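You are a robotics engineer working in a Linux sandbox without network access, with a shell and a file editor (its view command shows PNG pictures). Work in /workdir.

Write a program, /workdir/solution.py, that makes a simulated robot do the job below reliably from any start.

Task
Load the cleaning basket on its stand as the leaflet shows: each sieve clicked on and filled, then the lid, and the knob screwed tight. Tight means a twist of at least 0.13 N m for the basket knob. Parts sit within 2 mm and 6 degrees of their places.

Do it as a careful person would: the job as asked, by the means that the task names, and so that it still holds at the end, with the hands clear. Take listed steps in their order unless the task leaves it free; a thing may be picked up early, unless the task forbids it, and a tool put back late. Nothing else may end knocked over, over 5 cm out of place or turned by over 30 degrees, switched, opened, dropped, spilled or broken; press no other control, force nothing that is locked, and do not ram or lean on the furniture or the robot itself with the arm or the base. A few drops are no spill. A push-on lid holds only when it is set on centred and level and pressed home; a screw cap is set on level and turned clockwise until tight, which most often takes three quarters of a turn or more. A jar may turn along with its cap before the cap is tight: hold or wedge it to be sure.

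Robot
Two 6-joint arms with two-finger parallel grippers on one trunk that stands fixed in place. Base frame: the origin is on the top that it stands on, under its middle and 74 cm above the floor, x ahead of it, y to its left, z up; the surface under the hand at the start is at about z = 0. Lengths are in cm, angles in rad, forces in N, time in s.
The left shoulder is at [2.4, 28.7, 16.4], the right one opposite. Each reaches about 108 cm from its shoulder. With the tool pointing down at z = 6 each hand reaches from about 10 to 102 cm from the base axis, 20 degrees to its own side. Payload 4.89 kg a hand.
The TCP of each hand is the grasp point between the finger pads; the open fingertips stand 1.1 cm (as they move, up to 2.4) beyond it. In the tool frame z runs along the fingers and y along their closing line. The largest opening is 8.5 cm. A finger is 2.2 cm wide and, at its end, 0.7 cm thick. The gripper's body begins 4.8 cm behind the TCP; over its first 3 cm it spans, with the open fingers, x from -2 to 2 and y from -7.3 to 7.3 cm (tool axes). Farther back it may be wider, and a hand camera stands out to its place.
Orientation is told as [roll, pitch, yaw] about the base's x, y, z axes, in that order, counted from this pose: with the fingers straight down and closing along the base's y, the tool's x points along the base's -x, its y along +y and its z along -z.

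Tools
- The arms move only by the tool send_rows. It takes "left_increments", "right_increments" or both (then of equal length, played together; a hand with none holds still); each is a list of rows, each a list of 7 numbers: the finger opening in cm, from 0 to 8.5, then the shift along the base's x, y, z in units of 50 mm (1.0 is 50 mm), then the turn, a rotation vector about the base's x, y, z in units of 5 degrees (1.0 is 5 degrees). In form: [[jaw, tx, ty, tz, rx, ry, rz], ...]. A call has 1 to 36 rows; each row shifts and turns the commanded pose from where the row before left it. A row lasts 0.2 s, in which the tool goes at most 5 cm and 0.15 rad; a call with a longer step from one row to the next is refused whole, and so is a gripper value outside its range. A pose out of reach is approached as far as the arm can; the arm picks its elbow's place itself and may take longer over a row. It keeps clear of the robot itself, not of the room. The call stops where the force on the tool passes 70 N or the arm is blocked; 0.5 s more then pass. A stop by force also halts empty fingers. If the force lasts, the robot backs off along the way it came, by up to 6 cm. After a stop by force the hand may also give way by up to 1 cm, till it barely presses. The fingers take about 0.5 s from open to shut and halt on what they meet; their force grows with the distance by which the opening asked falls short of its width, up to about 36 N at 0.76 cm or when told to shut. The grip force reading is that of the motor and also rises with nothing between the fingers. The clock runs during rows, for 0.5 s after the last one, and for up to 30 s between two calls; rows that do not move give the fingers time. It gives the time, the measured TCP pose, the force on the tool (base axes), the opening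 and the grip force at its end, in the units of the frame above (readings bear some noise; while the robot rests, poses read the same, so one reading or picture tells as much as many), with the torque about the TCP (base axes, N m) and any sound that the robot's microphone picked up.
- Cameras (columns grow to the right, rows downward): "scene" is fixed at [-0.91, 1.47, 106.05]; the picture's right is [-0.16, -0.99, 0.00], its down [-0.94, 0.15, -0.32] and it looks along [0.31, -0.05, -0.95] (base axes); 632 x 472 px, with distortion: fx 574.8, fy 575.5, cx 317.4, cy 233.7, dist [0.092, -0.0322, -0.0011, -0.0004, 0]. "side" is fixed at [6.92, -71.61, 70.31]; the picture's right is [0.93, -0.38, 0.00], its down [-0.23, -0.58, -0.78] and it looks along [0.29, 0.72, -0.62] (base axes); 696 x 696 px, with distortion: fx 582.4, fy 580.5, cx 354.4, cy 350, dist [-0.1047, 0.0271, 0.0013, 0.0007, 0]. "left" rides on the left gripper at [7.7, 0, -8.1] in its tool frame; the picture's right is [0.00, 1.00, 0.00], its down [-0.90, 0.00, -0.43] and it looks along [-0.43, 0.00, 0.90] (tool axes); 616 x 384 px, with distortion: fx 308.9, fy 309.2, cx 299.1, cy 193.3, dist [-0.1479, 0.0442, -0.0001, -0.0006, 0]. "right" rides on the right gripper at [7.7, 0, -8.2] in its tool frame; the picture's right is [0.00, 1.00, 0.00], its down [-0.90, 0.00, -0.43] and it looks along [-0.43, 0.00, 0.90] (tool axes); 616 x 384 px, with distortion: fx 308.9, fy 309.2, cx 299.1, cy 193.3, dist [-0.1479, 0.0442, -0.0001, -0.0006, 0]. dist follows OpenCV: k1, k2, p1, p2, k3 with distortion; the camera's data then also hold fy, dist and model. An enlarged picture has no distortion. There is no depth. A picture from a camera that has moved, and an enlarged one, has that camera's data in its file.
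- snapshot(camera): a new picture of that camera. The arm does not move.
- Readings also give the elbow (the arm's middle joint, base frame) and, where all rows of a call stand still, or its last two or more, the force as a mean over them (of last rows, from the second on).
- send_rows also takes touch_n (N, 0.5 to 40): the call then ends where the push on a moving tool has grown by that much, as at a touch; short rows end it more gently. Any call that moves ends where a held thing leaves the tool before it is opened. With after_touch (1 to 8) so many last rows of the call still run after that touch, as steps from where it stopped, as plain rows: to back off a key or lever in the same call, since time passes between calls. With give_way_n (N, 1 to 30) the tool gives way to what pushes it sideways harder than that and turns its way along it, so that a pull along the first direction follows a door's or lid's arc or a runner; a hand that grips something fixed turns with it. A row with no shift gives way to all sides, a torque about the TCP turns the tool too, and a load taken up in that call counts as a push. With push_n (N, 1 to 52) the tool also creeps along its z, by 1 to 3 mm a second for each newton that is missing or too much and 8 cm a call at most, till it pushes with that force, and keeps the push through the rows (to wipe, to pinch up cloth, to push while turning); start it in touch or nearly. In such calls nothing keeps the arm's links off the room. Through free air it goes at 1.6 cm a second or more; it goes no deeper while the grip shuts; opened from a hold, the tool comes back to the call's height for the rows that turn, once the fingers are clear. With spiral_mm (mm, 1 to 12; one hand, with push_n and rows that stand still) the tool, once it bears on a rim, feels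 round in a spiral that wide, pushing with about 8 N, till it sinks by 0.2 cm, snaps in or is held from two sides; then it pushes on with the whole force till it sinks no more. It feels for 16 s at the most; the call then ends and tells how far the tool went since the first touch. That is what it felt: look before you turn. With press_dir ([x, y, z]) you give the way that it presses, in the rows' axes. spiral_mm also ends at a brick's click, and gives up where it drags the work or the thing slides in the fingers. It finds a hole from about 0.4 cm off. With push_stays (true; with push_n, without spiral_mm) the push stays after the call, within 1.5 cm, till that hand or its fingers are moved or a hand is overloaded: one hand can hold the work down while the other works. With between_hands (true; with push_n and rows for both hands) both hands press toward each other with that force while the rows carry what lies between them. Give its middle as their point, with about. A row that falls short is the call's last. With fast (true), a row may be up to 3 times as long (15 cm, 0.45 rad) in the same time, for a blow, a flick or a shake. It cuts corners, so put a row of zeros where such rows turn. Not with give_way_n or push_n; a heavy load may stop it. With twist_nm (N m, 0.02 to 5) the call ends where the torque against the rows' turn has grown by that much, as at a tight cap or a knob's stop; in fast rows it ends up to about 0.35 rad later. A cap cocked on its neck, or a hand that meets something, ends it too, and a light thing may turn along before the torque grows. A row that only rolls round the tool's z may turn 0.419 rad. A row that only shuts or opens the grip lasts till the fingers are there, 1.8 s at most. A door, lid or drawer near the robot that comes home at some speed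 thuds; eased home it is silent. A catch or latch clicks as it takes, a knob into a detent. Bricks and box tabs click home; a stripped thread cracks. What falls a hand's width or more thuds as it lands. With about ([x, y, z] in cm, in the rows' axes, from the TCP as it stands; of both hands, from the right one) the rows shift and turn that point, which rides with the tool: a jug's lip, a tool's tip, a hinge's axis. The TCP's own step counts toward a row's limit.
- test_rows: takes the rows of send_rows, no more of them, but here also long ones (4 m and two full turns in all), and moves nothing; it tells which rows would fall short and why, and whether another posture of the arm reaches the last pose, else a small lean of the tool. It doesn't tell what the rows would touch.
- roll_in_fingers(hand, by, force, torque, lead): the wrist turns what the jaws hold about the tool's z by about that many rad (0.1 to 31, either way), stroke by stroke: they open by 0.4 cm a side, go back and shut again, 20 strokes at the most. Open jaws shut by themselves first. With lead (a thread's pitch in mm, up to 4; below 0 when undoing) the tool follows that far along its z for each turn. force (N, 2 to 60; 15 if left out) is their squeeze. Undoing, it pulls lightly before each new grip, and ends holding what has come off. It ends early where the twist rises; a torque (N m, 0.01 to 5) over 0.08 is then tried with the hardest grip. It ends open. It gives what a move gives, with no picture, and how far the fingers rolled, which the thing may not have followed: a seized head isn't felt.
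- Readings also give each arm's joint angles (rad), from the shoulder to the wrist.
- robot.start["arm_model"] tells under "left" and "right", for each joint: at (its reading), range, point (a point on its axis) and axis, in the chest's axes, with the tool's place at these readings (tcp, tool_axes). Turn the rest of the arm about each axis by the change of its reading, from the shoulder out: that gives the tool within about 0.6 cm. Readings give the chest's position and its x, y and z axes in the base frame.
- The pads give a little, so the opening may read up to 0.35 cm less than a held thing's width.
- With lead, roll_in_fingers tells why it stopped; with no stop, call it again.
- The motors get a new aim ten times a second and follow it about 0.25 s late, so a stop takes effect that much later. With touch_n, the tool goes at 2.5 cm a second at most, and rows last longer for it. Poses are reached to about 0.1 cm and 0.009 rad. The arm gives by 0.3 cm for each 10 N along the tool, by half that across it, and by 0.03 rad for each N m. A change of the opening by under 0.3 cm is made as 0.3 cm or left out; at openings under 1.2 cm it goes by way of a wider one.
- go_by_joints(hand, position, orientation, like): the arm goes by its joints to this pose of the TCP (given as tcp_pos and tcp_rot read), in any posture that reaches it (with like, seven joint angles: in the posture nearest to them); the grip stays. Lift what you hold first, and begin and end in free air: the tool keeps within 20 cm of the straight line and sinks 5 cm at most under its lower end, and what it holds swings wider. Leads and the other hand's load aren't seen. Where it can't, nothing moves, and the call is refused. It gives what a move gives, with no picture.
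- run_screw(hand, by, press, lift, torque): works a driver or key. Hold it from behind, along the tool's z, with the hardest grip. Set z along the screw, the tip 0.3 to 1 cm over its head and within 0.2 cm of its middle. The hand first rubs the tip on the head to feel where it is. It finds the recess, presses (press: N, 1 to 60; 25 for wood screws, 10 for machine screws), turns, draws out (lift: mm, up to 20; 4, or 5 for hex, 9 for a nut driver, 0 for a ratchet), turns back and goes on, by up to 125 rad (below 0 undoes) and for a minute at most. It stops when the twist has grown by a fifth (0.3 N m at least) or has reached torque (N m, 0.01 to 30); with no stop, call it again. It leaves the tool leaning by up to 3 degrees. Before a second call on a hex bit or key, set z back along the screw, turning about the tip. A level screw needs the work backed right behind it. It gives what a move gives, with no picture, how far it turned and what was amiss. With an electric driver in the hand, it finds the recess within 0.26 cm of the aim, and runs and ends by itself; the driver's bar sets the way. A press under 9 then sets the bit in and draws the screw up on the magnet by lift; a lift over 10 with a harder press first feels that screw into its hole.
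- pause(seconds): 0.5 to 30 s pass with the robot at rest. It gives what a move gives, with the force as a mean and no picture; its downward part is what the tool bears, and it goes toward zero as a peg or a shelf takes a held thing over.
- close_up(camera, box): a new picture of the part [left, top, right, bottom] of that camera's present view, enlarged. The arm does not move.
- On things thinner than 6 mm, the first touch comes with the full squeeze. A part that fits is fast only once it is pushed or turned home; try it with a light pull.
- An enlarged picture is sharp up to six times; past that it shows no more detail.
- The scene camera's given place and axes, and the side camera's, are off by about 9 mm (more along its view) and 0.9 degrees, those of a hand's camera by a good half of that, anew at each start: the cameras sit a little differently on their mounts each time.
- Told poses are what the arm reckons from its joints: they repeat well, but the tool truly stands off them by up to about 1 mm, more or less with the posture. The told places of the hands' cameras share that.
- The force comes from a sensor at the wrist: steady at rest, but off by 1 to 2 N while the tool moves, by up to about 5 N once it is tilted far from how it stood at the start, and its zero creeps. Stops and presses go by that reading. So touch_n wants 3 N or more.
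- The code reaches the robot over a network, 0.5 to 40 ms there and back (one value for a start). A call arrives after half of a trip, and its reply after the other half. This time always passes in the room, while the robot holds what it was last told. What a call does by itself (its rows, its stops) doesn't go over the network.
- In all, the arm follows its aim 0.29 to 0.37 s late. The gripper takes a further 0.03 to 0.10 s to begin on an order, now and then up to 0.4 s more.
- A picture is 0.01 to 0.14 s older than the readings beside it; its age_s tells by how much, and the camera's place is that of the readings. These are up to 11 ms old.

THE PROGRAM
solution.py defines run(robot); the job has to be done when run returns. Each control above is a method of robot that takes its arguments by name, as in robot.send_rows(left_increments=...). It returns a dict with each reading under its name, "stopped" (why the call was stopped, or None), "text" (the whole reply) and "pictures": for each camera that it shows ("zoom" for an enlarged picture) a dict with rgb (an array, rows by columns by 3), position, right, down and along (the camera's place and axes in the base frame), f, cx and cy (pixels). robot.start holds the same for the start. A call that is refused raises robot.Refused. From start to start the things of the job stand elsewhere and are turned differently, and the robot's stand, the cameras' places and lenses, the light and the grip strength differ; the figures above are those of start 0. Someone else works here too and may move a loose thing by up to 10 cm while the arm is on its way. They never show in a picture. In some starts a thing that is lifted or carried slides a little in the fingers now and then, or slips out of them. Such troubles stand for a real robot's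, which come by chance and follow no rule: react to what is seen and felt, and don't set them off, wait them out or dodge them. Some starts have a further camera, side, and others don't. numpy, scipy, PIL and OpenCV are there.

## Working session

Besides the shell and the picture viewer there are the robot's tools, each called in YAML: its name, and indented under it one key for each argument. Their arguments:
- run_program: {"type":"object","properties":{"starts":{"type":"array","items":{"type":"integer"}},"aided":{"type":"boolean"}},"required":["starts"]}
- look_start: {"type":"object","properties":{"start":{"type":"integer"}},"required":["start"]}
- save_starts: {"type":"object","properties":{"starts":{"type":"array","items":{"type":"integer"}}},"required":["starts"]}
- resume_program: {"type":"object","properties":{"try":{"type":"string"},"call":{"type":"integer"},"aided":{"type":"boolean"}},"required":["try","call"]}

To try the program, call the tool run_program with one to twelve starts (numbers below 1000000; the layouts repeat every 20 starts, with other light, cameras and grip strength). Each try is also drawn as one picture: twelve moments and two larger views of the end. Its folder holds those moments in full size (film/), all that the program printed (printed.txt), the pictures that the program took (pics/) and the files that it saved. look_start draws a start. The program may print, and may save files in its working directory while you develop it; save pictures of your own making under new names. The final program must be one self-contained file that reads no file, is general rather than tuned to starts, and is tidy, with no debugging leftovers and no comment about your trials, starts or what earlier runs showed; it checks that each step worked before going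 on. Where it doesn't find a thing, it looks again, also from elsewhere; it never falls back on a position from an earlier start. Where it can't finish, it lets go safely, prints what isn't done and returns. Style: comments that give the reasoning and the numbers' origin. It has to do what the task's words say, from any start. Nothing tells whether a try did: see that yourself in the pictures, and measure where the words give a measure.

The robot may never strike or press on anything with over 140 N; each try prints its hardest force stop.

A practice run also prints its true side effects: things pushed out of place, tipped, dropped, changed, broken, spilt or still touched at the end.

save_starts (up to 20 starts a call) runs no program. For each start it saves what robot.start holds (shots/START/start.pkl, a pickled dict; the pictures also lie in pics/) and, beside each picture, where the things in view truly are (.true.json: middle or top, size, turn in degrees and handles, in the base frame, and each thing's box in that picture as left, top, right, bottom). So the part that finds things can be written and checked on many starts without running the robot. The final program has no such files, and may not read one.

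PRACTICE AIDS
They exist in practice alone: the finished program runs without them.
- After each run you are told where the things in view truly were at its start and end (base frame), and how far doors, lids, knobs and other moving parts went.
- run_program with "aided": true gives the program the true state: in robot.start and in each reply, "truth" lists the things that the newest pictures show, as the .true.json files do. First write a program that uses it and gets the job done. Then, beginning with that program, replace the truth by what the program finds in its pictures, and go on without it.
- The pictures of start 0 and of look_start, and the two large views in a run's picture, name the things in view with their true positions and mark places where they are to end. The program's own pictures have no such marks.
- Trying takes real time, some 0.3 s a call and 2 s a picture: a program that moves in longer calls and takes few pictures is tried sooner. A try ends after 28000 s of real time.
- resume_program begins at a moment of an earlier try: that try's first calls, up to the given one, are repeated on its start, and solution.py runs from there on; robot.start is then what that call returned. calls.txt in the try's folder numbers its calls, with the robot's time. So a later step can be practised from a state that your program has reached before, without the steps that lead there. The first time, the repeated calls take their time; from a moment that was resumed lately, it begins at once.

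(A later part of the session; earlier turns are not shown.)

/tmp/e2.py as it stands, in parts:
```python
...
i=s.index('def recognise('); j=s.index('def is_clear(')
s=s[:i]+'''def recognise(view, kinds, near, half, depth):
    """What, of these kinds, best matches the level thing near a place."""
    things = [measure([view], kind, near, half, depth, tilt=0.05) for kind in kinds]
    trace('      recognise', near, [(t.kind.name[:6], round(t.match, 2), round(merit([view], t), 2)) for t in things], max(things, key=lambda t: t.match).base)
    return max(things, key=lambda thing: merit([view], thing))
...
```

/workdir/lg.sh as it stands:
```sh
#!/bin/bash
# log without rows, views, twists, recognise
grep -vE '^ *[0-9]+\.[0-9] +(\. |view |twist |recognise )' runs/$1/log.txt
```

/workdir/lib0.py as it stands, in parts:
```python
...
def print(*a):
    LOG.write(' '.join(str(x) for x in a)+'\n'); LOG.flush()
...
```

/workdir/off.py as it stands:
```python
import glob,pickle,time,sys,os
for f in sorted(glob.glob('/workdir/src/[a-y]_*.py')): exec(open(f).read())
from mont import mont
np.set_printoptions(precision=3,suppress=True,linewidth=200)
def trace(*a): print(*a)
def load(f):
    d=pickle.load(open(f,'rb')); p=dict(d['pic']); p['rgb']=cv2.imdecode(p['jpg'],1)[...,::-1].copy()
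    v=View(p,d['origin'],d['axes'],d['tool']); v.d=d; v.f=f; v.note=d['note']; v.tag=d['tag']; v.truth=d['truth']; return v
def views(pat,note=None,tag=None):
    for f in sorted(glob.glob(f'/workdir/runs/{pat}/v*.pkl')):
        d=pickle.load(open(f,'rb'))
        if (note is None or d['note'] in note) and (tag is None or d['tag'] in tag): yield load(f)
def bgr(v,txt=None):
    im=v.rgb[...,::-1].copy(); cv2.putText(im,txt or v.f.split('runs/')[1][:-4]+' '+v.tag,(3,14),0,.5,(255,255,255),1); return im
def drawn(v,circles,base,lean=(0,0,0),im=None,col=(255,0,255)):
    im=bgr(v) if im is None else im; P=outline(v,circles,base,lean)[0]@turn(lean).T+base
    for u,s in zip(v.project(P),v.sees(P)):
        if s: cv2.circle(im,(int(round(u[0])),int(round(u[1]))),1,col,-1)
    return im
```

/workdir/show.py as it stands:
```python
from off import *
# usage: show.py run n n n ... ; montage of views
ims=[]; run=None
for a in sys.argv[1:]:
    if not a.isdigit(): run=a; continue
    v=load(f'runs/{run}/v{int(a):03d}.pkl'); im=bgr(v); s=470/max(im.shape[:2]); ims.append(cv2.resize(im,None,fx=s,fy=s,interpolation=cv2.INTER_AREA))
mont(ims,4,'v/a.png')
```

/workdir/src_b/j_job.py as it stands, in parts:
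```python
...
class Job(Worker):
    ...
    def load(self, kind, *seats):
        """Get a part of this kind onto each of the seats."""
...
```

View /workdir/runs/034_start73/film.png

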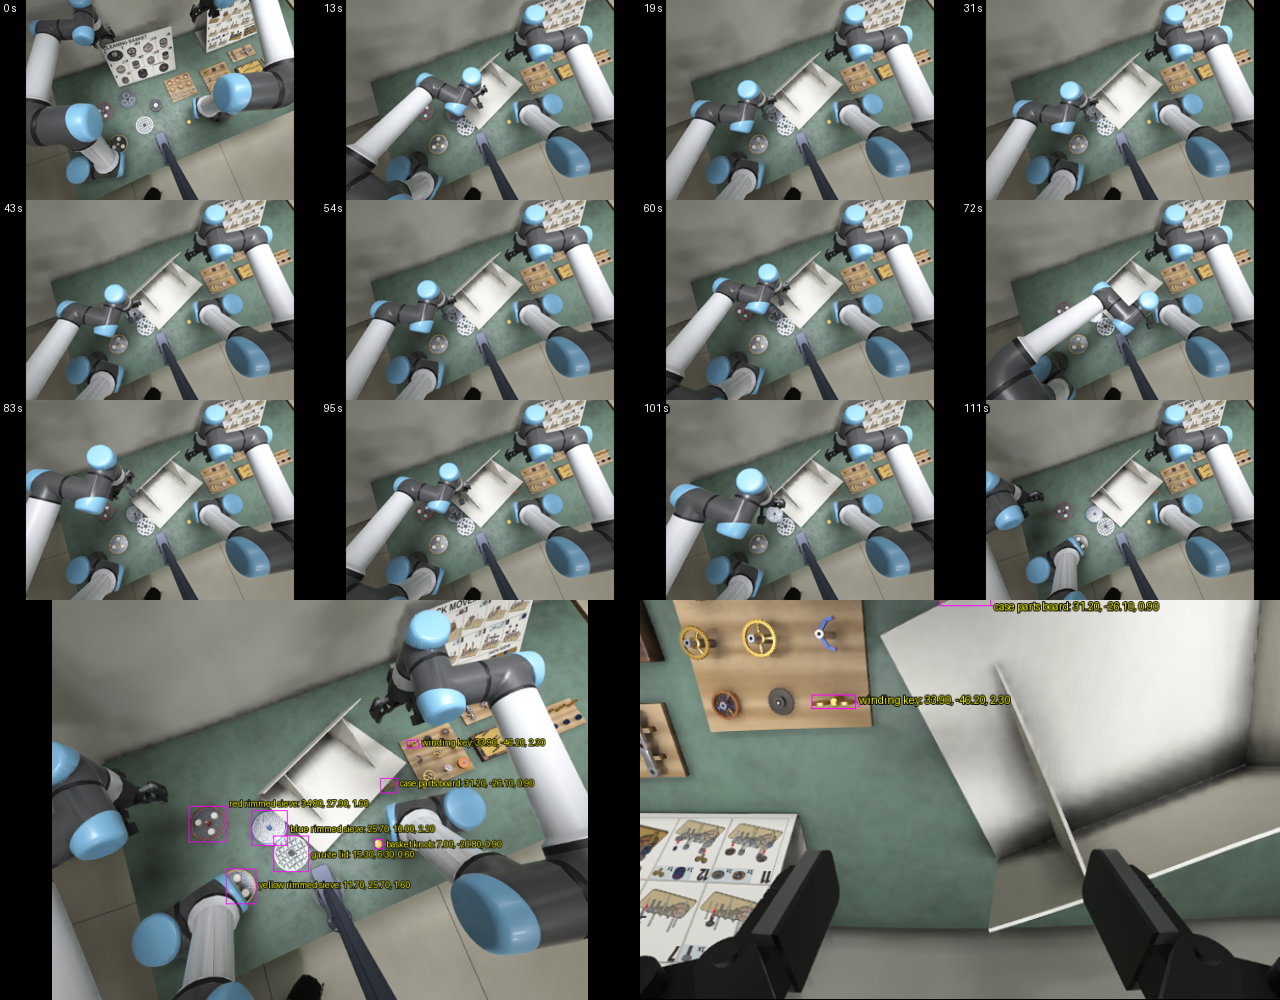

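```bash
cd /workdir && cut -c1-200 runs/034_start73/log.txt | head -70
```

```text
   0.0 STEP finding the stand 0
   4.0    . r 17  [36.0, -33.97, 28.04] [0.002, 0.0, 0.0] F [-0.2, -0.3, -0.4] Tz 0.000 w 8.510 0.100 
   7.5    . l 14  [19.97, 20.04, 35.91] [0.0, -0.001, 0.0] F [0.2, 0.2, -0.3] Tz 0.000 w 8.510 0.000 
   7.5    view 1 find_stand
  10.4    . l 10  [25.94, -4.95, 20.06] [0.002, 0.0, 0.0] F [0.2, 0.4, 0.5] Tz 0.010 w 8.510 0.000 
  11.4    . l 2  [25.95, -4.94, 20.08] [0.0, 0.0, 0.0] F [0.3, 0.6, 0.3] Tz 0.010 w 8.510 0.100 
  11.4    view 2 calibrate
  11.4 SETBACK finding the stand the left camera did not make out the stand
  13.4    . l 2  [25.95, -4.94, 20.08] [0.0, 0.0, 0.0] F [0.2, 0.5, 0.3] Tz 0.010 w 8.510 0.000 
  14.3    . l 1  [25.95, -4.94, 20.08] [0.0, 0.0, 0.0] F [-0.1, 0.6, 0.4] Tz 0.000 w 8.510 0.100 
  14.3 STEP finding the stand 1
  16.7    . l 9  [29.94, 8.05, 35.92] [-0.002, 0.002, 0.499] F [0.5, 0.5, 0.1] Tz 0.020 w 8.510 0.100 
  16.7    view 3 find_stand
  18.6    . l 5  [27.26, 12.1, 20.04] [-0.004, -0.002, -0.003] F [0.3, 0.5, 0.1] Tz 0.010 w 8.510 0.200 
  19.6    . l 2  [27.27, 12.1, 20.04] [0.007, 0.002, 0.003] F [0.5, 0.0, -0.3] Tz 0.020 w 8.510 0.100 
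  19.6    view 4 calibrate
  19.6 SETBACK finding the stand the left camera did not make out the stand
  21.7    . l 2  [27.27, 12.1, 20.04] [0.007, 0.002, 0.003] F [0.3, 0.3, -0.3] Tz 0.020 w 8.510 0.100 
  22.5    . l 1  [27.26, 12.1, 20.04] [0.007, 0.002, 0.003] F [0.3, 0.3, -0.6] Tz 0.020 w 8.510 0.100 
  22.5 STEP finding the stand 2
  24.9    . l 9  [30.01, 32.01, 35.9] [-0.003, -0.002, 0.002] F [0.4, -0.1, -0.9] Tz 0.000 w 8.510 0.100 
  24.9    view 5 find_stand
  27.7    . l 9  [26.14, 11.57, 20.03] [-0.002, -0.002, 0.003] F [0.3, 0.3, 0.3] Tz -0.010 w 8.510 0.200 
  28.7    . l 2  [26.23, 11.55, 20.02] [0.0, 0.007, -0.005] F [0.2, -0.1, 0.6] Tz 0.000 w 8.510 0.100 
  28.7    view 6 calibrate
  28.7 SETBACK finding the stand the left camera did not make out the stand
  30.8    . l 2  [26.23, 11.55, 20.03] [0.0, 0.007, -0.005] F [-0.1, 0.1, 0.6] Tz -0.010 w 8.510 0.100 
  31.6    . l 1  [26.23, 11.55, 20.03] [0.0, 0.007, -0.005] F [-0.1, -0.1, 0.7] Tz -0.010 w 8.510 0.100 
  31.6 STEP finding the stand 3
  33.2    . l 5  [21.97, 8.02, 35.97] [-0.002, -0.003, -0.497] F [-0.2, 0.6, -0.1] Tz 0.000 w 8.510 0.000 
  33.2    view 7 find_stand
  35.2    . l 5  [25.02, 9.88, 20.04] [0.002, 0.002, 0.0] F [0.3, 0.2, 0.1] Tz 0.030 w 8.510 0.000 
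  36.3    . l 2  [25.02, 9.88, 20.05] [0.002, 0.002, -0.002] F [0.4, 0.1, 0.2] Tz 0.020 w 8.510 0.000 
  36.3    view 8 calibrate
  36.3 SETBACK finding the stand the left camera did not make out the stand
  38.3    . l 2  [25.02, 9.88, 20.05] [0.002, 0.002, -0.002] F [0.3, -0.1, 0.3] Tz 0.020 w 8.510 0.100 
  39.1    . l 1  [25.02, 9.88, 20.05] [0.002, 0.002, -0.002] F [0.4, 0.1, 0.1] Tz 0.020 w 8.510 0.200 
  39.1 STEP finding the stand 4
  41.1    . l 7  [20.0, 20.05, 35.94] [-0.004, -0.007, -0.001] F [0.2, 0.8, -0.8] Tz 0.000 w 8.510 0.000 
  41.1    view 9 find_stand
  43.5    . l 7  [24.72, 10.42, 19.95] [0.002, -0.002, -0.002] F [0.3, 0.4, 0.4] Tz 0.010 w 8.510 0.100 
  44.5    . l 2  [24.66, 10.57, 20.07] [0.0, 0.0, -0.002] F [0.4, 0.1, 0.2] Tz 0.010 w 8.510 0.100 
  44.5    view 10 calibrate
  44.5 SETBACK finding the stand the left camera did not make out the stand
  46.5    . l 2  [24.66, 10.56, 20.07] [0.0, 0.0, -0.002] F [0.5, 0.1, 0.3] Tz 0.020 w 8.510 0.000 
  47.4    . l 1  [24.66, 10.56, 20.07] [0.0, 0.0, -0.002] F [0.4, 0.2, 0.5] Tz 0.010 w 8.510 0.100 
  47.4 STEP finding the stand 5
  49.0    . l 5  [29.97, 8.0, 36.0] [-0.002, 0.003, 0.506] F [0.1, 0.1, -0.5] Tz -0.010 w 8.510 0.100 
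  49.0    view 11 find_stand
  50.9    . l 5  [27.11, 12.28, 19.94] [0.005, 0.0, -0.002] F [0.3, 0.7, 0.2] Tz 0.010 w 8.510 0.000 
  51.9    . l 2  [27.1, 12.28, 20.05] [-0.004, 0.003, -0.002] F [0.0, 0.4, 0.4] Tz 0.020 w 8.510 0.000 
  51.9    view 12 calibrate
  51.9 SETBACK finding the stand the left camera did not make out the stand
  54.0    . l 2  [27.1, 12.28, 20.04] [-0.004, 0.003, -0.002] F [0.1, 0.2, 0.3] Tz 0.010 w 8.510 0.100 
  54.8    . l 1  [27.11, 12.28, 20.04] [-0.004, 0.003, -0.002] F [0.0, 0.1, 0.3] Tz 0.010 w 8.510 0.100 
  54.8 STEP finding the stand 6
  57.2    . l 9  [30.06, 31.97, 36.01] [0.004, 0.0, -0.002] F [0.9, 0.3, -0.2] Tz 0.000 w 8.510 0.100 
  57.2    view 13 find_stand
  60.2    . l 10  [30.85, 3.04, 19.92] [0.0, 0.002, 0.007] F [0.6, 1.0, 0.5] Tz 0.010 w 8.510 0.200 
  61.2    . l 2  [30.93, 3.01, 20.04] [0.0, 0.001, -0.002] F [0.3, 1.2, 0.8] Tz 0.010 w 8.510 0.300 
  61.2    view 14 calibrate
  61.2 SETBACK finding the stand the left camera did not make out the stand
  63.3    . l 2  [30.93, 3.0, 20.04] [0.0, 0.001, -0.002] F [0.5, 0.7, 0.7] Tz 0.000 w 8.510 0.100 
  64.1    . l 1  [30.93, 3.01, 20.04] [0.0, 0.001, -0.002] F [0.2, 0.6, 0.6] Tz 0.000 w 8.510 0.300 
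  64.1 STEP finding the stand 7
  66.5    . l 9  [21.96, 8.01, 35.96] [0.002, -0.005, -0.503] F [0.3, 0.1, -0.2] Tz -0.010 w 8.510 0.100 
  66.5    view 15 find_stand
  69.8    . l 14  [11.7, -14.14, 19.98] [-0.002, -0.002, 0.004] F [0.5, 0.2, 0.0] Tz 0.000 w 8.510 0.200 ['left hand out of reach, approached as far as the arm can: row 12 (row 12: the arm would meet 
  69.8 SETBACK finding the stand the left hand did not arrive (out of reach)
  70.8    . l 2  [11.72, -14.13, 20.0] [-0.004, 0.0, 0.004] F [0.4, 0.1, -0.2] Tz 0.000 w 8.510 0.000 
```

```bash
cd /workdir && ls runs/034_start73 | head -20; ls runs/034_start73/film runs/034_start73/pics | head -40; head -12 runs/034_start73/calls.txt | cut -c1-400; python show.py 034_start73 1 2
```

```text
calls.txt
film
film.png
log.txt
pics
printed.txt
solution.py
v001.pkl
v002.pkl
v003.pkl
v004.pkl
v005.pkl
v006.pkl
v007.pkl
v008.pkl
v009.pkl
v010.pkl
v011.pkl
v012.pkl
v013.pkl
runs/034_start73/film:
00_0s.png
01_13s.png
02_19s.png
03_31s.png
04_43s.png
05_54s.png
06_60s.png
07_72s.png
08_83s.png
09_95s.png
10_101s.png
11_111s.png

runs/034_start73/pics:
000_left.json
000_left.png
000_right.json
000_right.png
000_scene.json
000_scene.png
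000_side.json
000_side.png
004_left.json
004_left.png
007_zoom.json
007_zoom.png
013_left.json
013_left.png
017_zoom.json
017_zoom.png
023_left.json
023_left.png
026_zoom.json
026_zoom.png
032_left.json
032_left.png
036_zoom.json
036_zoom.png
041_left.json
1 4.0 s send_rows
2 7.5 s send_rows
3 7.5 s snapshot
4 10.4 s send_rows
5 11.4 s send_rows
6 11.4 s close_up
7 13.4 s send_rows
8 14.3 s send_rows
9 14.3 s test_rows
10 16.7 s send_rows
11 16.7 s snapshot
12 18.6 s send_rows
```

save_starts:
  starts: [73]

```text
shots/73: start.pkl, pics/000_scene.true.json, pics/000_right.true.json, pics/000_left.true.json, pics/000_side.true.json
```

```bash
cd /workdir && python - <<'EOF'
import pickle,cv2,numpy as np,glob
s=pickle.load(open('shots/73/start.pkl','rb'))
for k in s:
    if k not in('pictures','arm_model','text'): print(k,s[k])
ims=[cv2.imread(f'runs/034_start73/pics/{n}.png') for n in ('000_scene','000_side','000_left','000_right','004_left','007_zoom')]
ims=[cv2.resize(i,(int(i.shape[1]*420/i.shape[0]),420)) for i in ims]
r1=np.hstack(ims[:3]); r2=np.hstack(ims[3:]); w=max(r1.shape[1],r2.shape[1])
pad=lambda r:np.pad(r,((0,0),(0,w-r.shape[1]),(0,0)))
cv2.imwrite('v/a.png',np.vstack([pad(r1),pad(r2)]))
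import json
for f in sorted(glob.glob('shots/*/start.pkl'),key=lambda f:int(f.split('/')[1])):
    s=pickle.load(open(f,'rb')); d=f[:-9]
    lf=[t for j in glob.glob(d+'pics/*.true.json') for t in (json.load(open(j)) if isinstance(json.load(open(j)),list) else json.load(open(j)).get('things',[])) if 'leaflet' in t['name']]
    print(d,s['left_tcp_pos'],s['right_tcp_pos'],s['left_tcp_rot'],{k:v for k,v in lf[0].items() if k not in('name','box')} if lf else None)
EOF
```

```text
stopped None
t 0.0
left_tcp_pos [63.99, 9.77, 25.56]
left_tcp_rot [0.0, 0.0, 0.0]
left_contact_force [0.0, 0.0, 0.0]
left_wrist_torque [0.0, 0.0, 0.0]
left_grip_width 8.51
left_grip_force 0.1
left_joint angles [0.304, 0.391, 0.0, 1.332, 1.723, 1.571, 0.304]
left_elbow [21.3, 36.49, 55.71]
right_tcp_pos [52.41, -43.2, 34.53]
right_tcp_rot [0.0, 0.0, 0.0]
right_contact_force [0.0, 0.0, 0.0]
right_wrist_torque [0.0, 0.0, 0.0]
right_grip_width 8.51
right_grip_force 0.3
right_joint angles [-0.318, -0.112, 0.0, 1.681, 1.569, 1.571, -0.318]
right_elbow [1.72, -39.9, 58.58]
chest position [-0.0, 0.0, 16.38]
chest axes [[1.0, 0.0, 0.0], [0.0, 1.0, 0.0], [0.0, 0.0, 1.0]]
shots/0/ [54.1, 15.03, 34.27] [51.3, -38.18, 27.11] [0.0, 0.002, 0.0] None
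shots/1/ [54.12, 14.71, 34.57] [55.9, -29.12, 28.27] [0.0, 0.0, 0.0] {'centre': [63.0, -2.4, 13.3], 'size': [42.0, 19.3, 26.5], 'yaw': -88.0, 'tilt': 0, 'foot_top_z': [0.0, 26.5]}
shots/2/ [53.72, 16.14, 35.47] [62.48, -35.28, 28.92] [0.0, 0.0, 0.0] {'centre': [62.5, -4.3, 13.3], 'size': [42.0, 19.3, 26.5], 'yaw': -87.0, 'tilt': 0, 'foot_top_z': [0.0, 26.5]}
shots/3/ [56.01, 3.4, 25.31] [46.35, -43.37, 31.22] [0.0, 0.0, 0.0] {'centre': [58.5, -2.1, 13.3], 'size': [42.0, 19.3, 26.5], 'yaw': -90.0, 'tilt': 0, 'foot_top_z': [0.0, 26.5]}
shots/4/ [60.8, 25.26, 25.87] [56.02, -25.25, 31.3] [0.0, -0.002, 0.0] {'centre': [63.4, -1.9, 13.3], 'size': [42.0, 19.3, 26.5], 'yaw': -90.0, 'tilt': 0, 'foot_top_z': [0.0, 26.5]}
shots/5/ [53.82, 15.82, 28.06] [51.31, -22.68, 30.61] [0.0, 0.0, 0.0] {'centre': [62.9, -2.0, 13.3], 'size': [42.0, 19.3, 26.5], 'yaw': -91.0, 'tilt': 0, 'foot_top_z': [0.0, 26.5]}
shots/6/ [53.22, 17.75, 31.29] [48.65, -27.87, 32.59] [0.0, 0.0, -0.002] {'centre': [63.3, -4.7, 13.3], 'size': [42.0, 19.3, 26.5], 'yaw': -89.0, 'tilt': 0, 'foot_top_z': [0.0, 26.5]}
shots/7/ [51.82, 21.54, 35.14] [54.15, -34.56, 30.82] [0.0, 0.001, 0.0] None
shots/8/ [47.37, -3.59, 28.4] [51.64, -59.61, 25.09] [0.0, -0.002, -0.003] {'centre': [62.9, -9.0, 13.3], 'size': [42.0, 19.3, 26.5], 'yaw': -88.0, 'tilt': 0, 'foot_top_z': [0.0, 26.5]}
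shots/9/ [56.08, 1.57, 24.68] [39.72, -47.73, 25.94] [0.0, 0.0, 0.0] {'centre': [57.0, -13.2, 13.3], 'size': [42.0, 19.3, 26.5], 'yaw': -90.0, 'tilt': 0, 'foot_top_z': [0.0, 26.5]}
shots/10/ [59.59, 19.08, 29.18] [45.92, -32.26, 25.06] [0.0, 0.0, 0.0] {'centre': [58.6, 0.0, 13.3], 'size': [42.0, 19.3, 26.5], 'yaw': -89.0, 'tilt': 0, 'foot_top_z': [0.0, 26.5]}
shots/11/ [54.09, 14.85, 33.09] [61.04, -36.59, 30.11] [0.0, 0.002, -0.002] {'centre': [63.1, -5.7, 13.3], 'size': [42.0, 19.3, 26.5], 'yaw': -89.0, 'tilt': 0, 'foot_top_z': [0.0, 26.5]}
shots/12/ [50.62, 24.18, 26.25] [63.63, -35.31, 32.71] [0.0, 0.0, 0.0] {'centre': [62.8, 1.0, 13.3], 'size': [42.0, 19.3, 26.5], 'yaw': -92.0, 'tilt': 0, 'foot_top_z': [0.0, 26.5]}
shots/13/ [54.98, 11.27, 32.46] [45.94, -32.18, 34.22] [0.0, 0.0, 0.0] {'centre': [55.8, -8.0, 13.3], 'size': [42.0, 19.3, 26.5], 'yaw': -94.0, 'tilt': 0, 'foot_top_z': [0.0, 26.5]}
shots/14/ [54.73, 12.43, 33.64] [56.19, -34.6, 34.03] [0.0, 0.0, 0.0] {'centre': [63.2, -2.5, 13.3], 'size': [42.0, 19.3, 26.5], 'yaw': -91.0, 'tilt': 0, 'foot_top_z': [0.0, 26.5]}
shots/15/ [47.32, -4.34, 25.77] [45.04, -46.97, 34.94] [0.0, 0.0, 0.0] {'centre': [63.3, -8.2, 13.3], 'size': [42.0, 19.3, 26.5], 'yaw': -91.0, 'tilt': 0, 'foot_top_z': [0.0, 26.5]}
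shots/16/ [56.03, 1.0, 33.47] [62.64, -50.14, 29.61] [0.0, 0.0, -0.002] {'centre': [57.9, -6.3, 13.3], 'size': [42.0, 19.3, 26.5], 'yaw': -89.0, 'tilt': 0, 'foot_top_z': [0.0, 26.5]}
shots/17/ [54.14, 14.69, 28.33] [60.38, -32.49, 33.45] [0.0, 0.0, 0.0] {'centre': [61.4, 0.9, 13.3], 'size': [42.0, 19.3, 26.5], 'yaw': -96.0, 'tilt': 0, 'foot_top_z': [0.0, 26.5]}
shots/18/ [60.24, 22.15, 29.71] [64.88, -40.94, 28.06] [0.0, 0.0, 0.0] {'centre': [62.6, 0.0, 13.3], 'size': [42.0, 19.3, 26.5], 'yaw': -90.0, 'tilt': 0, 'foot_top_z': [0.0, 26.5]}
shots/19/ [53.03, 18.22, 33.86] [55.25, -41.02, 33.05] [0.0, 0.0, -0.002] {'centre': [63.5, 1.3, 13.3], 'size': [42.0, 19.3, 26.5], 'yaw': -90.0, 'tilt': 0, 'foot_top_z': [0.0, 26.5]}
shots/73/ [63.99, 9.77, 25.56] [52.41, -43.2, 34.53] [0.0, 0.0, 0.0] {'centre': [55.8, -8.0, 13.3], 'size': [42.0, 19.3, 26.5], 'yaw': -94.0, 'tilt': 0, 'foot_top_z': [0.0, 26.5]}
```

View /workdir/v/a.png

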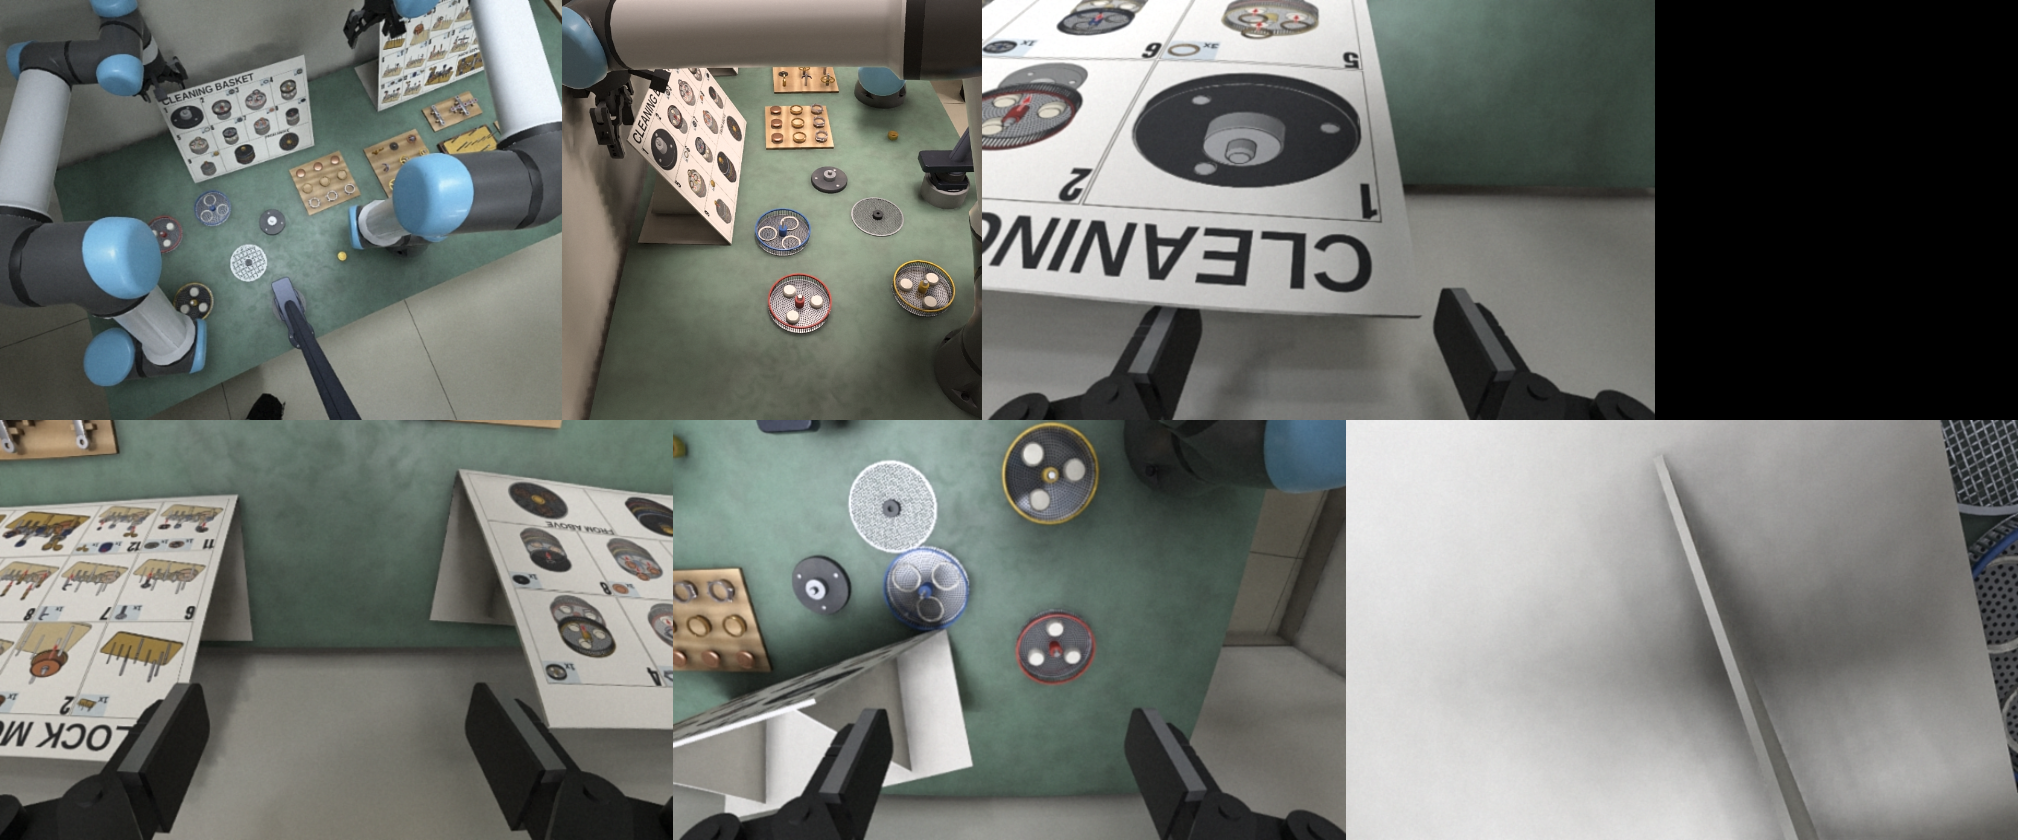

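save_starts:
  starts: [200,201,202,203,204,205,206,207,208,209,210,211,212,213,214,215,216,217,218,219]

```text
shots/200: start.pkl, pics/000_scene.true.json, pics/000_right.true.json, pics/000_left.true.json, pics/000_side.true.json
shots/201: start.pkl, pics/000_scene.true.json, pics/000_right.true.json, pics/000_left.true.json, pics/000_side.true.json
shots/202: start.pkl, pics/000_scene.true.json, pics/000_right.true.json, pics/000_left.true.json, pics/000_side.true.json
shots/203: start.pkl, pics/000_scene.true.json, pics/000_right.true.json, pics/000_left.true.json, pics/000_side.true.json
shots/204: start.pkl, pics/000_scene.true.json, pics/000_right.true.json, pics/000_left.true.json, pics/000_side.true.json
shots/205: start.pkl, pics/000_scene.true.json, pics/000_right.true.json, pics/000_left.true.json, pics/000_side.true.json
shots/206: start.pkl, pics/000_scene.true.json, pics/000_right.true.json, pics/000_left.true.json, pics/000_side.true.json
shots/207: start.pkl, pics/000_scene.true.json, pics/000_right.true.json, pics/000_left.true.json, pics/000_side.true.json
shots/208: start.pkl, pics/000_scene.true.json, pics/000_right.true.json, pics/000_left.true.json, pics/000_side.true.json
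shots/209: start.pkl, pics/000_scene.true.json, pics/000_right.true.json, pics/000_left.true.json, pics/000_side.true.json
shots/210: start.pkl, pics/000_scene.true.json, pics/000_right.true.json, pics/000_left.true.json, pics/000_side.true.json
shots/211: start.pkl, pics/000_scene.true.json, pics/000_right.true.json, pics/000_left.true.json, pics/000_side.true.json
shots/212: start.pkl, pics/000_scene.true.json, pics/000_right.true.json, pics/000_left.true.json, pics/000_side.true.json
shots/213: start.pkl, pics/000_scene.true.json, pics/000_right.true.json, pics/000_left.true.json, pics/000_side.true.json
shots/214: start.pkl, pics/000_scene.true.json, pics/000_right.true.json, pics/000_left.true.json, pics/000_side.true.json
shots/215: start.pkl, pics/000_scene.true.json, pics/000_right.true.json, pics/000_left.true.json, pics/000_side.true.json
shots/216: start.pkl, pics/000_scene.true.json, pics/000_right.true.json, pics/000_left.true.json, pics/000_side.true.json
shots/217: start.pkl, pics/000_scene.true.json, pics/000_right.true.json, pics/000_left.true.json, pics/000_side.true.json
shots/218: start.pkl, pics/000_scene.true.json, pics/000_right.true.json, pics/000_left.true.json, pics/000_side.true.json
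shots/219: start.pkl, pics/000_scene.true.json, pics/000_right.true.json, pics/000_left.true.json, pics/000_side.true.json
```

save_starts:
  starts: [320,321,322,323,324,325,326,327,328,329,330,331,332,333,334,335,336,337,338,339]

```text
shots/320: start.pkl, pics/000_scene.true.json, pics/000_right.true.json, pics/000_left.true.json, pics/000_side.true.json
shots/321: start.pkl, pics/000_scene.true.json, pics/000_right.true.json, pics/000_left.true.json, pics/000_side.true.json
shots/322: start.pkl, pics/000_scene.true.json, pics/000_right.true.json, pics/000_left.true.json, pics/000_side.true.json
shots/323: start.pkl, pics/000_scene.true.json, pics/000_right.true.json, pics/000_left.true.json, pics/000_side.true.json
shots/324: start.pkl, pics/000_scene.true.json, pics/000_right.true.json, pics/000_left.true.json, pics/000_side.true.json
shots/325: start.pkl, pics/000_scene.true.json, pics/000_right.true.json, pics/000_left.true.json, pics/000_side.true.json
shots/326: start.pkl, pics/000_scene.true.json, pics/000_right.true.json, pics/000_left.true.json, pics/000_side.true.json
shots/327: start.pkl, pics/000_scene.true.json, pics/000_right.true.json, pics/000_left.true.json, pics/000_side.true.json
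shots/328: start.pkl, pics/000_scene.true.json, pics/000_right.true.json, pics/000_left.true.json, pics/000_side.true.json
shots/329: start.pkl, pics/000_scene.true.json, pics/000_right.true.json, pics/000_left.true.json, pics/000_side.true.json
shots/330: start.pkl, pics/000_scene.true.json, pics/000_right.true.json, pics/000_left.true.json, pics/000_side.true.json
shots/331: start.pkl, pics/000_scene.true.json, pics/000_right.true.json, pics/000_left.true.json, pics/000_side.true.json
shots/332: start.pkl, pics/000_scene.true.json, pics/000_right.true.json, pics/000_left.true.json, pics/000_side.true.json
shots/333: start.pkl, pics/000_scene.true.json, pics/000_right.true.json, pics/000_left.true.json, pics/000_side.true.json
shots/334: start.pkl, pics/000_scene.true.json, pics/000_right.true.json, pics/000_left.true.json, pics/000_side.true.json
shots/335: start.pkl, pics/000_scene.true.json, pics/000_right.true.json, pics/000_left.true.json, pics/000_side.true.json
shots/336: start.pkl, pics/000_scene.true.json, pics/000_right.true.json, pics/000_left.true.json, pics/000_side.true.json
shots/337: start.pkl, pics/000_scene.true.json, pics/000_right.true.json, pics/000_left.true.json, pics/000_side.true.json
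shots/338: start.pkl, pics/000_scene.true.json, pics/000_right.true.json, pics/000_left.true.json, pics/000_side.true.json
shots/339: start.pkl, pics/000_scene.true.json, pics/000_right.true.json, pics/000_left.true.json, pics/000_side.true.json
```

```bash
cd /workdir && ./lg.sh 034_start74 | awk '$1>700' | grep -vE "survey (left|right)|truth" | cut -c1-190 | head -150
```

```text
 705.2 inspect gold bezel [-0.08   0.041  0.062] [-0.003  0.003  0.   ] 0.672 0.064 False
 711.7 inspect gold bezel [-0.059  0.007  0.013] [-0.006  0.006  0.   ] 0.714 0.030 False
 718.4 inspect gold bezel [-0.051 -0.08   0.064] [-0.008 -0.006  0.   ] 0.741 0.013 False
 718.4 STEP making room 0
 718.4 STEP clicking on the blue sieve 0
 718.4 found blue sieve [40.306 20.828  0.145] [-0.001 -0.001  0.   ] 0.820
 723.9 plan left [0.   0.   1.68 0.25] [40.306 20.828  0.145] [-0.001 -0.001  0.   ] gap 7.905 1.000
 727.5 seen blue sieve [40.137 20.829  0.023] [ 0.001 -0.003  0.   ] 0.070 0.689 
 733.5 last [-0.039  0.001 -0.013] [-0.002  0.     0.   ] 0.691 short 0.000
 739.0 in_fingers blue sieve [-0.062 -0.021  0.002] [-0.007 -0.01   0.   ] -0.001 0.614 1.680
 744.1 lowered blue sieve [ 0.018 -0.031  0.113] [-0.2  0.8  1.1]
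 749.6 inspect blue sieve [ 0.011 -0.026  0.096] [ 0.005 -0.005  0.   ] 0.761 0.095 0.437
 767.8 inspect blue sieve [-0.015 -0.001 -0.018] [ 0.005 -0.004  0.   ] 0.771 0.115 0.437
 767.8 STEP putting in the copper covers 0
 767.8 found copper cover [ 32.418 -18.934   1.376] [ 0.    -0.011  0.   ] 0.846
 772.1 plan right [0.   0.   3.05 0.25] [ 32.418 -18.934   1.376] [ 0.    -0.011  0.   ] gap 1.677 1.000
 775.5 seen copper cover [ 32.307 -18.921   1.534] [-0.   -0.01  0.  ] 0.000 0.903 
 782.8 last [-0.01  -0.016  0.104] [-0.001  0.006  0.   ] 0.853 short 0.000
 786.0 in_fingers copper cover [-0.045  0.074  0.044] [ 0.019 -0.005  0.   ] 0.000 0.823 3.040
 801.9 passed 3.040 [0.4 4.5 1.5] [1.  0.6 1.5] 3.040
 818.5 DROPPED upside down copper cover edge [ 26.373 -13.278   3.5  ]
 818.5 SETBACK putting in the copper covers dropped on purpose
 821.3 STEP putting in the copper covers 1
 827.1 inspect copper cover [-0.215 -0.274  0.598] [ 0.008 -0.009  0.   ] 0.205 0.386 False
 833.5 inspect copper cover [0.116 0.321 0.611] [-0.009  0.003  0.   ] 0.199 0.434 False
 840.3 inspect copper cover [ 0.092 -0.332  0.624] [ 0.01  -0.002  0.   ] 0.252 0.425 False
 848.2 RUMMAGE copper cover [ 26.373 -13.278   0.   ]
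 888.7 stray copper cover [ 26.634 -12.69    0.513] [-0.372  0.123  0.   ] 0.414 0.410 26.975 
 888.7 stray copper cover [ 26.615 -12.744   0.379] [-0.374  0.124  0.   ] 0.797 0.793 63.131 UPTURNED
 888.7 found copper cover [ 26.615 -12.744   0.379] [-0.374  0.124  0.   ] 0.797
 888.7 plan right [1.2  0.   3.05 0.25] [ 26.615 -12.744   0.379] [-0.374  0.124  0.   ] gap -0.002 3.574
 907.7 seen copper cover [ 26.597 -12.693   0.376] [-0.377  0.131  0.   ] 0.000 0.889 UPTURNED
 915.1 SETBACK putting in the copper covers the fingers met something above the copper cover
 918.1 STEP putting in the copper covers 2
 924.4 inspect copper cover [-0.072 -0.031  0.104] [-0.005 -0.009  0.   ] 0.174 0.550 False
 931.0 inspect copper cover [0.097 0.335 0.626] [-0.009  0.005  0.   ] 0.188 0.447 False
 938.0 inspect copper cover [-0.238 -0.046  0.287] [0.007 0.002 0.   ] 0.157 0.422 False
 943.1 RUMMAGE copper cover [ 26.615 -12.744   0.   ]
 980.7 stray copper cover [ 26.592 -16.363   1.053] [0.488 0.284 0.   ] 0.342 0.299 3.409 
 980.7 stray copper cover [ 26.582 -12.735   0.476] [-0.389  0.128  0.   ] 0.797 0.790 62.702 UPTURNED
 980.7 found copper cover [ 30.152 -24.752   1.589] [-0.002 -0.005  0.   ] 0.878
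 980.7 plan right [0.   0.   3.05 0.25] [ 30.152 -24.752   1.589] [-0.002 -0.005  0.   ] gap 1.673 1.000
1002.8 seen copper cover [ 30.108 -24.739   1.619] [-0.002 -0.001  0.   ] 0.000 0.904 
1011.6 last [0.008 0.014 0.036] [0.001 0.003 0.   ] 0.868 short 0.000
1017.4 in_fingers copper cover [ 0.003  0.026 -0.128] [0.    0.003 0.   ] -0.040 0.755 3.040
1026.3 lowered copper cover [0.043 0.036 0.418] [0.  0.5 0.9]
1031.6 inspect copper cover [0.009 0.022 0.013] [ 0.001 -0.007  0.   ] 0.797 0.020 False
1031.6 found copper cover [ 27.939 -30.539   1.727] [ 0.001 -0.001  0.   ] 0.868
1031.6 plan right [0.4  0.   3.05 0.25] [ 27.939 -30.539   1.727] [ 0.001 -0.001  0.   ] gap 1.787 1.120
1035.8 seen copper cover [ 27.969 -30.563   1.618] [ 0.003 -0.001  0.   ] 0.000 0.873 
1045.2 last [-0.016  0.025  0.035] [-0.001  0.003  0.   ] 0.872 short 0.000
1048.4 in_fingers copper cover [-0.006  0.088 -0.017] [0.017 0.003 0.   ] 0.000 0.833 3.040
1064.4 passed 3.040 [0.3 4.2 4.6] [ 0.3  1.9 -2.4] 3.040
1081.0 DROPPED upside down copper cover edge [ 24.966 -13.054   3.5  ]
1081.0 SETBACK putting in the copper covers dropped on purpose
1083.6 STEP putting in the copper covers 3
1087.9 inspect copper cover [ 0.023 -0.003  0.038] [ 0.001 -0.005  0.   ] 0.770 0.031 False
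1093.8 inspect copper cover [0.133 0.315 0.628] [-0.011 -0.001  0.   ] 0.199 0.438 False
1100.2 inspect copper cover [ 0.05  -0.251  0.506] [ 0.021 -0.005  0.   ] 0.189 0.418 False
1108.4 RUMMAGE copper cover [ 24.966 -13.054   0.   ]
1153.8 stray copper cover [ 21.811 -15.175   0.792] [-0.382 -0.068  0.   ] 0.369 0.319 9.640 
1153.8 stray copper cover [ 25.081 -12.815   0.567] [-0.179  0.052  0.   ] 0.747 0.738 56.359 UPTURNED
1153.8 found copper cover [ 25.081 -12.815   0.567] [-0.179  0.052  0.   ] 0.747
1153.8 plan right [0.   0.   3.05 0.25] [ 25.081 -12.815   0.567] [-0.179  0.052  0.   ] gap 0.217 3.999
1174.7 seen copper cover [ 25.139 -12.808   0.442] [-0.196  0.071  0.   ] 0.000 0.687 UPTURNED
1180.4 SETBACK putting in the copper covers the fingers met something above the copper cover
1183.5 STEP putting in the copper covers 4
1187.8 inspect copper cover [ 0.029  0.02  -0.003] [-0.    -0.004  0.   ] 0.786 0.025 False
1194.0 inspect copper cover [0.119 0.35  0.615] [-0.     0.019  0.   ] 0.178 0.449 False
1200.3 inspect copper cover [-0.35  -0.088  0.631] [ 0.005 -0.015  0.   ] 0.176 0.425 False
1205.4 RUMMAGE copper cover [ 25.081 -12.815   0.   ]
1246.9 stray copper cover [ 21.749 -15.077   0.107] [ 0.002 -0.001  0.   ] 0.337 0.278 -11.208 
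1246.9 stray copper cover [ 25.062 -12.845   0.759] [-0.27   0.083  0.   ] 0.726 0.719 53.398 UPTURNED
1419.8 RUMMAGE copper cover [30.513  0.056  6.782]
1439.1 stray copper cover [33.455 -0.184  7.794] [ 0.008 -0.005  0.   ] 0.000 -0.011 25.307 
1439.1 stray copper cover [29.089 -2.779  7.748] [0.601 0.047 0.   ] 0.550 0.375 10.047 UPTURNED
1439.1 RUMMAGE copper cover [ 26.77 -12.08   0.  ]
1459.1 stray copper cover [ 27.136 -11.764  -0.085] [ 0.146 -0.281  0.   ] 0.379 0.367 16.936 
1459.1 stray copper cover [ 27.154 -11.683  -0.288] [ 0.242 -0.21   0.   ] 0.546 0.539 29.348 UPTURNED
1459.1 RUMMAGE copper cover [ 21.48 -14.91   0.  ]
1477.7 stray copper cover [ 21.813 -15.009   1.016] [ 0.201 -0.29   0.   ] 0.415 0.361 21.685 
1477.7 stray copper cover [ 21.897 -14.949   1.7  ] [ 0.253 -0.4    0.   ] 0.000 -0.055 12.448 UPTURNED
1477.7 RUMMAGE copper cover [ 26.88 -16.86   0.  ]
1495.9 stray copper cover [ 27.1   -16.963   0.522] [ 0.24  -0.323  0.   ] 0.344 0.290 2.397 
1495.9 stray copper cover [ 26.925 -17.027   1.808] [-0.1   -0.125  0.   ] 0.551 0.497 24.971 UPTURNED
1495.9 RUMMAGE copper cover [ 31.38 -15.21   0.  ]
1514.4 stray copper cover [ 32.271 -18.692  -0.465] [0.386 0.648 0.   ] 0.307 0.259 -6.735 
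1514.4 stray copper cover [ 27.06  -11.801  -0.095] [-0.002  0.001  0.   ] 0.543 0.538 23.799 UPTURNED
1514.4 RUMMAGE copper cover [ 19.98 -21.06   0.  ]
1533.1 stray copper cover [ 19.625 -20.742   0.341] [ 0.004 -0.001  0.   ] 0.365 0.307 -3.035 
1533.1 stray copper cover [ 24.47  -22.739   1.787] [0.01  0.239 0.   ] 0.515 0.453 18.257 UPTURNED
1533.1 RUMMAGE copper cover [ 32.25 -19.35   0.  ]
1551.7 stray copper cover [ 32.772 -19.054   0.602] [-0.205 -0.718  0.   ] 0.290 0.236 -12.224 
1551.7 stray copper cover [ 27.396 -16.794   1.819] [ 0.58  -0.105  0.   ] 0.302 0.245 -8.273 UPTURNED
1551.7 RUMMAGE copper cover [ 25.4  -22.99   0.  ]
1570.5 stray copper cover [ 25.096 -22.573   1.498] [ 0.002 -0.     0.   ] 0.332 0.275 -12.240 
1570.5 stray copper cover [ 24.774 -22.837   1.81 ] [-0.104 -0.136  0.   ] 0.560 0.505 25.988 UPTURNED
1570.5 RUMMAGE copper cover [ 29.8  -24.78   0.  ]
1588.8 stray copper cover [ 30.107 -24.685   0.876] [0.226 0.128 0.   ] 0.284 0.220 -15.108 
1588.8 stray copper cover [ 24.798 -22.827   1.911] [-0.002  0.001  0.   ] 0.553 0.499 20.248 UPTURNED
1588.8 RUMMAGE copper cover [ 18.18 -26.91   0.  ]
1608.8 stray copper cover [ 17.504 -26.602   1.003] [ 0.26  -0.223  0.   ] 0.409 0.350 17.984 
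1608.8 stray copper cover [ 22.545 -28.612   2.045] [-0.12  -0.301  0.   ] 0.474 0.418 14.703 UPTURNED
1608.8 RUMMAGE copper cover [ 22.25 -28.39   0.  ]
1628.9 stray copper cover [ 22.769 -28.567   0.427] [ 0.207 -0.285  0.   ] 0.351 0.280 1.884 
1628.9 stray copper cover [ 22.478 -28.566   1.866] [-0.016 -0.038  0.   ] 0.510 0.449 18.937 UPTURNED
1628.9 RUMMAGE copper cover [ 27.67 -30.38   0.  ]
1648.2 stray copper cover [ 27.957 -30.196  -0.049] [-0.001  0.001  0.   ] 0.276 0.218 -27.683 
1648.2 stray copper cover [ 22.971 -29.106   2.227] [0.202 0.1   0.   ] 0.427 0.356 6.467 UPTURNED
1648.2 RUMMAGE copper cover [ 26.62 -42.19   0.  ]
1668.5 stray copper cover [ 26.572 -42.048   2.188] [0.494 0.561 0.   ] 0.169 0.127 -52.637 
1668.5 stray copper cover [ 25.598 -41.45    1.576] [-0.177  0.354  0.   ] 0.381 0.334 3.573 UPTURNED
1668.5 found copper cover [ 25.062 -12.845   0.759] [-0.27   0.083  0.   ] 0.726
1668.5 plan right [0.6  0.   3.05 0.25] [ 25.062 -12.845   0.759] [-0.27   0.083  0.   ] gap 0.107 4.587
1689.6 seen copper cover [ 25.061 -12.806   0.694] [-0.259  0.086  0.   ] 0.000 0.856 UPTURNED
1698.4 last [ 0.015  0.017 -0.055] [-0.249  0.085  0.   ] 0.834 short 0.353
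1701.7 in_fingers copper cover [-0.006 -0.002 -0.089] [-0.259  0.086  0.   ] 0.000 0.712 3.040
1701.7 spot [ 15.8 -10.    0. ]
1710.3 lowered copper cover [0.06  0.02  0.029] [-0.4 -0.4  0.4]
1712.9 plan right [0.   0.   3.05 0.25] [ 15.8 -10.    0. ] [0. 0. 0.] gap 2.213 1.000
1715.8 seen copper cover [ 15.848 -10.051  -0.067] [-0.004 -0.004  0.   ] 0.000 0.848 UPTURNED
1725.8 last [ 0.029  0.036 -0.051] [ 0.    -0.006  0.   ] 0.879 short 0.266
1729.0 in_fingers copper cover [-0.032  0.029  0.063] [0.009 0.007 0.   ] 0.000 0.840 3.080
1743.4 passed 3.080 [0.2 3.5 2. ] [1.7 2.  1.1] 3.080
1753.3 in_fingers copper cover [ 0.155  0.103 -0.089] [ 0.005 -0.007  0.   ] 0.000 0.832 3.080
1753.3 spot [ 39.8 -13.2   0. ]
1772.0 lowered copper cover [ 0.02  -0.04   0.266] [0.  0.2 0.9]
1778.6 plan right [0.   0.   3.05 0.25] [ 39.8 -13.2   0. ] [0. 0. 0.] gap 3.048 1.000
1781.9 seen copper cover [ 39.736 -13.243  -0.018] [-0.001 -0.008  0.   ] 0.000 0.949 
1790.9 last [-0.021  0.006  0.05 ] [-0.    -0.001  0.   ] 0.898 short 0.256
1797.3 in_fingers copper cover [-0.005 -0.084 -0.064] [-0.002  0.005  0.   ] 1.001 0.775 3.000
1804.4 lowered copper cover [0.065 0.036 0.31 ] [0.  0.1 1.3]
1809.9 inspect copper cover [0.005 0.077 0.154] [0.001 0.004 0.   ] 0.601 0.046 False
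1809.9 RUMMAGE copper cover [30.513  0.056  6.782]
1819.4 stray copper cover [28.299  2.534  8.888] [ 0.236 -0.059  0.   ] 0.286 0.280 -7.593 
1819.4 stray copper cover [28.287  2.538  8.784] [ 0.15  -0.046  0.   ] 0.440 0.429 15.726 UPTURNED
1837.7 RUMMAGE copper cover [28.875  2.643  0.   ]
1849.7 stray copper cover [25.533  1.803  2.765] [ 0.    -0.001  0.   ] 0.162 -0.003 -23.688 
1849.7 stray copper cover [25.971  1.511  3.741] [0. 0. 0.] 0.252 0.088 -17.567 UPTURNED
2065.2 RUMMAGE copper cover [30.513  0.056  6.782]
2099.2 stray copper cover [28.311  2.531  8.862] [ 0.23 -0.12  0.  ] 0.299 0.283 -4.912 
2099.2 stray copper cover [28.284  2.535  8.786] [ 0.133 -0.03   0.   ] 0.453 0.448 18.035 UPTURNED
2099.2 RUMMAGE copper cover [ 26.77 -12.08   0.  ]
2120.3 stray copper cover [ 27.079 -11.795   0.039] [0.002 0.    0.   ] 0.467 0.459 30.223 
2120.3 stray copper cover [ 27.078 -11.795  -0.115] [0.002 0.    0.   ] 0.786 0.779 56.368 UPTURNED
2120.3 found copper cover [ 27.078 -11.795  -0.115] [0.002 0.    0.   ] 0.786
2120.3 plan right [1.2  0.   3.05 0.25] [ 27.078 -11.795  -0.115] [0.002 0.    0.   ] gap 0.701 1.959
2144.7 seen copper cover [ 27.056 -11.806  -0.066] [ 0.001 -0.003  0.   ] 0.000 0.795 UPTURNED
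2156.0 last [-0.019  0.04  -0.042] [ 0.011 -0.005  0.   ] 0.790 short 0.268
2159.5 in_fingers copper cover [ 0.034  0.001 -0.002] [-0.009 -0.02   0.   ] 0.000 0.816 3.080
```

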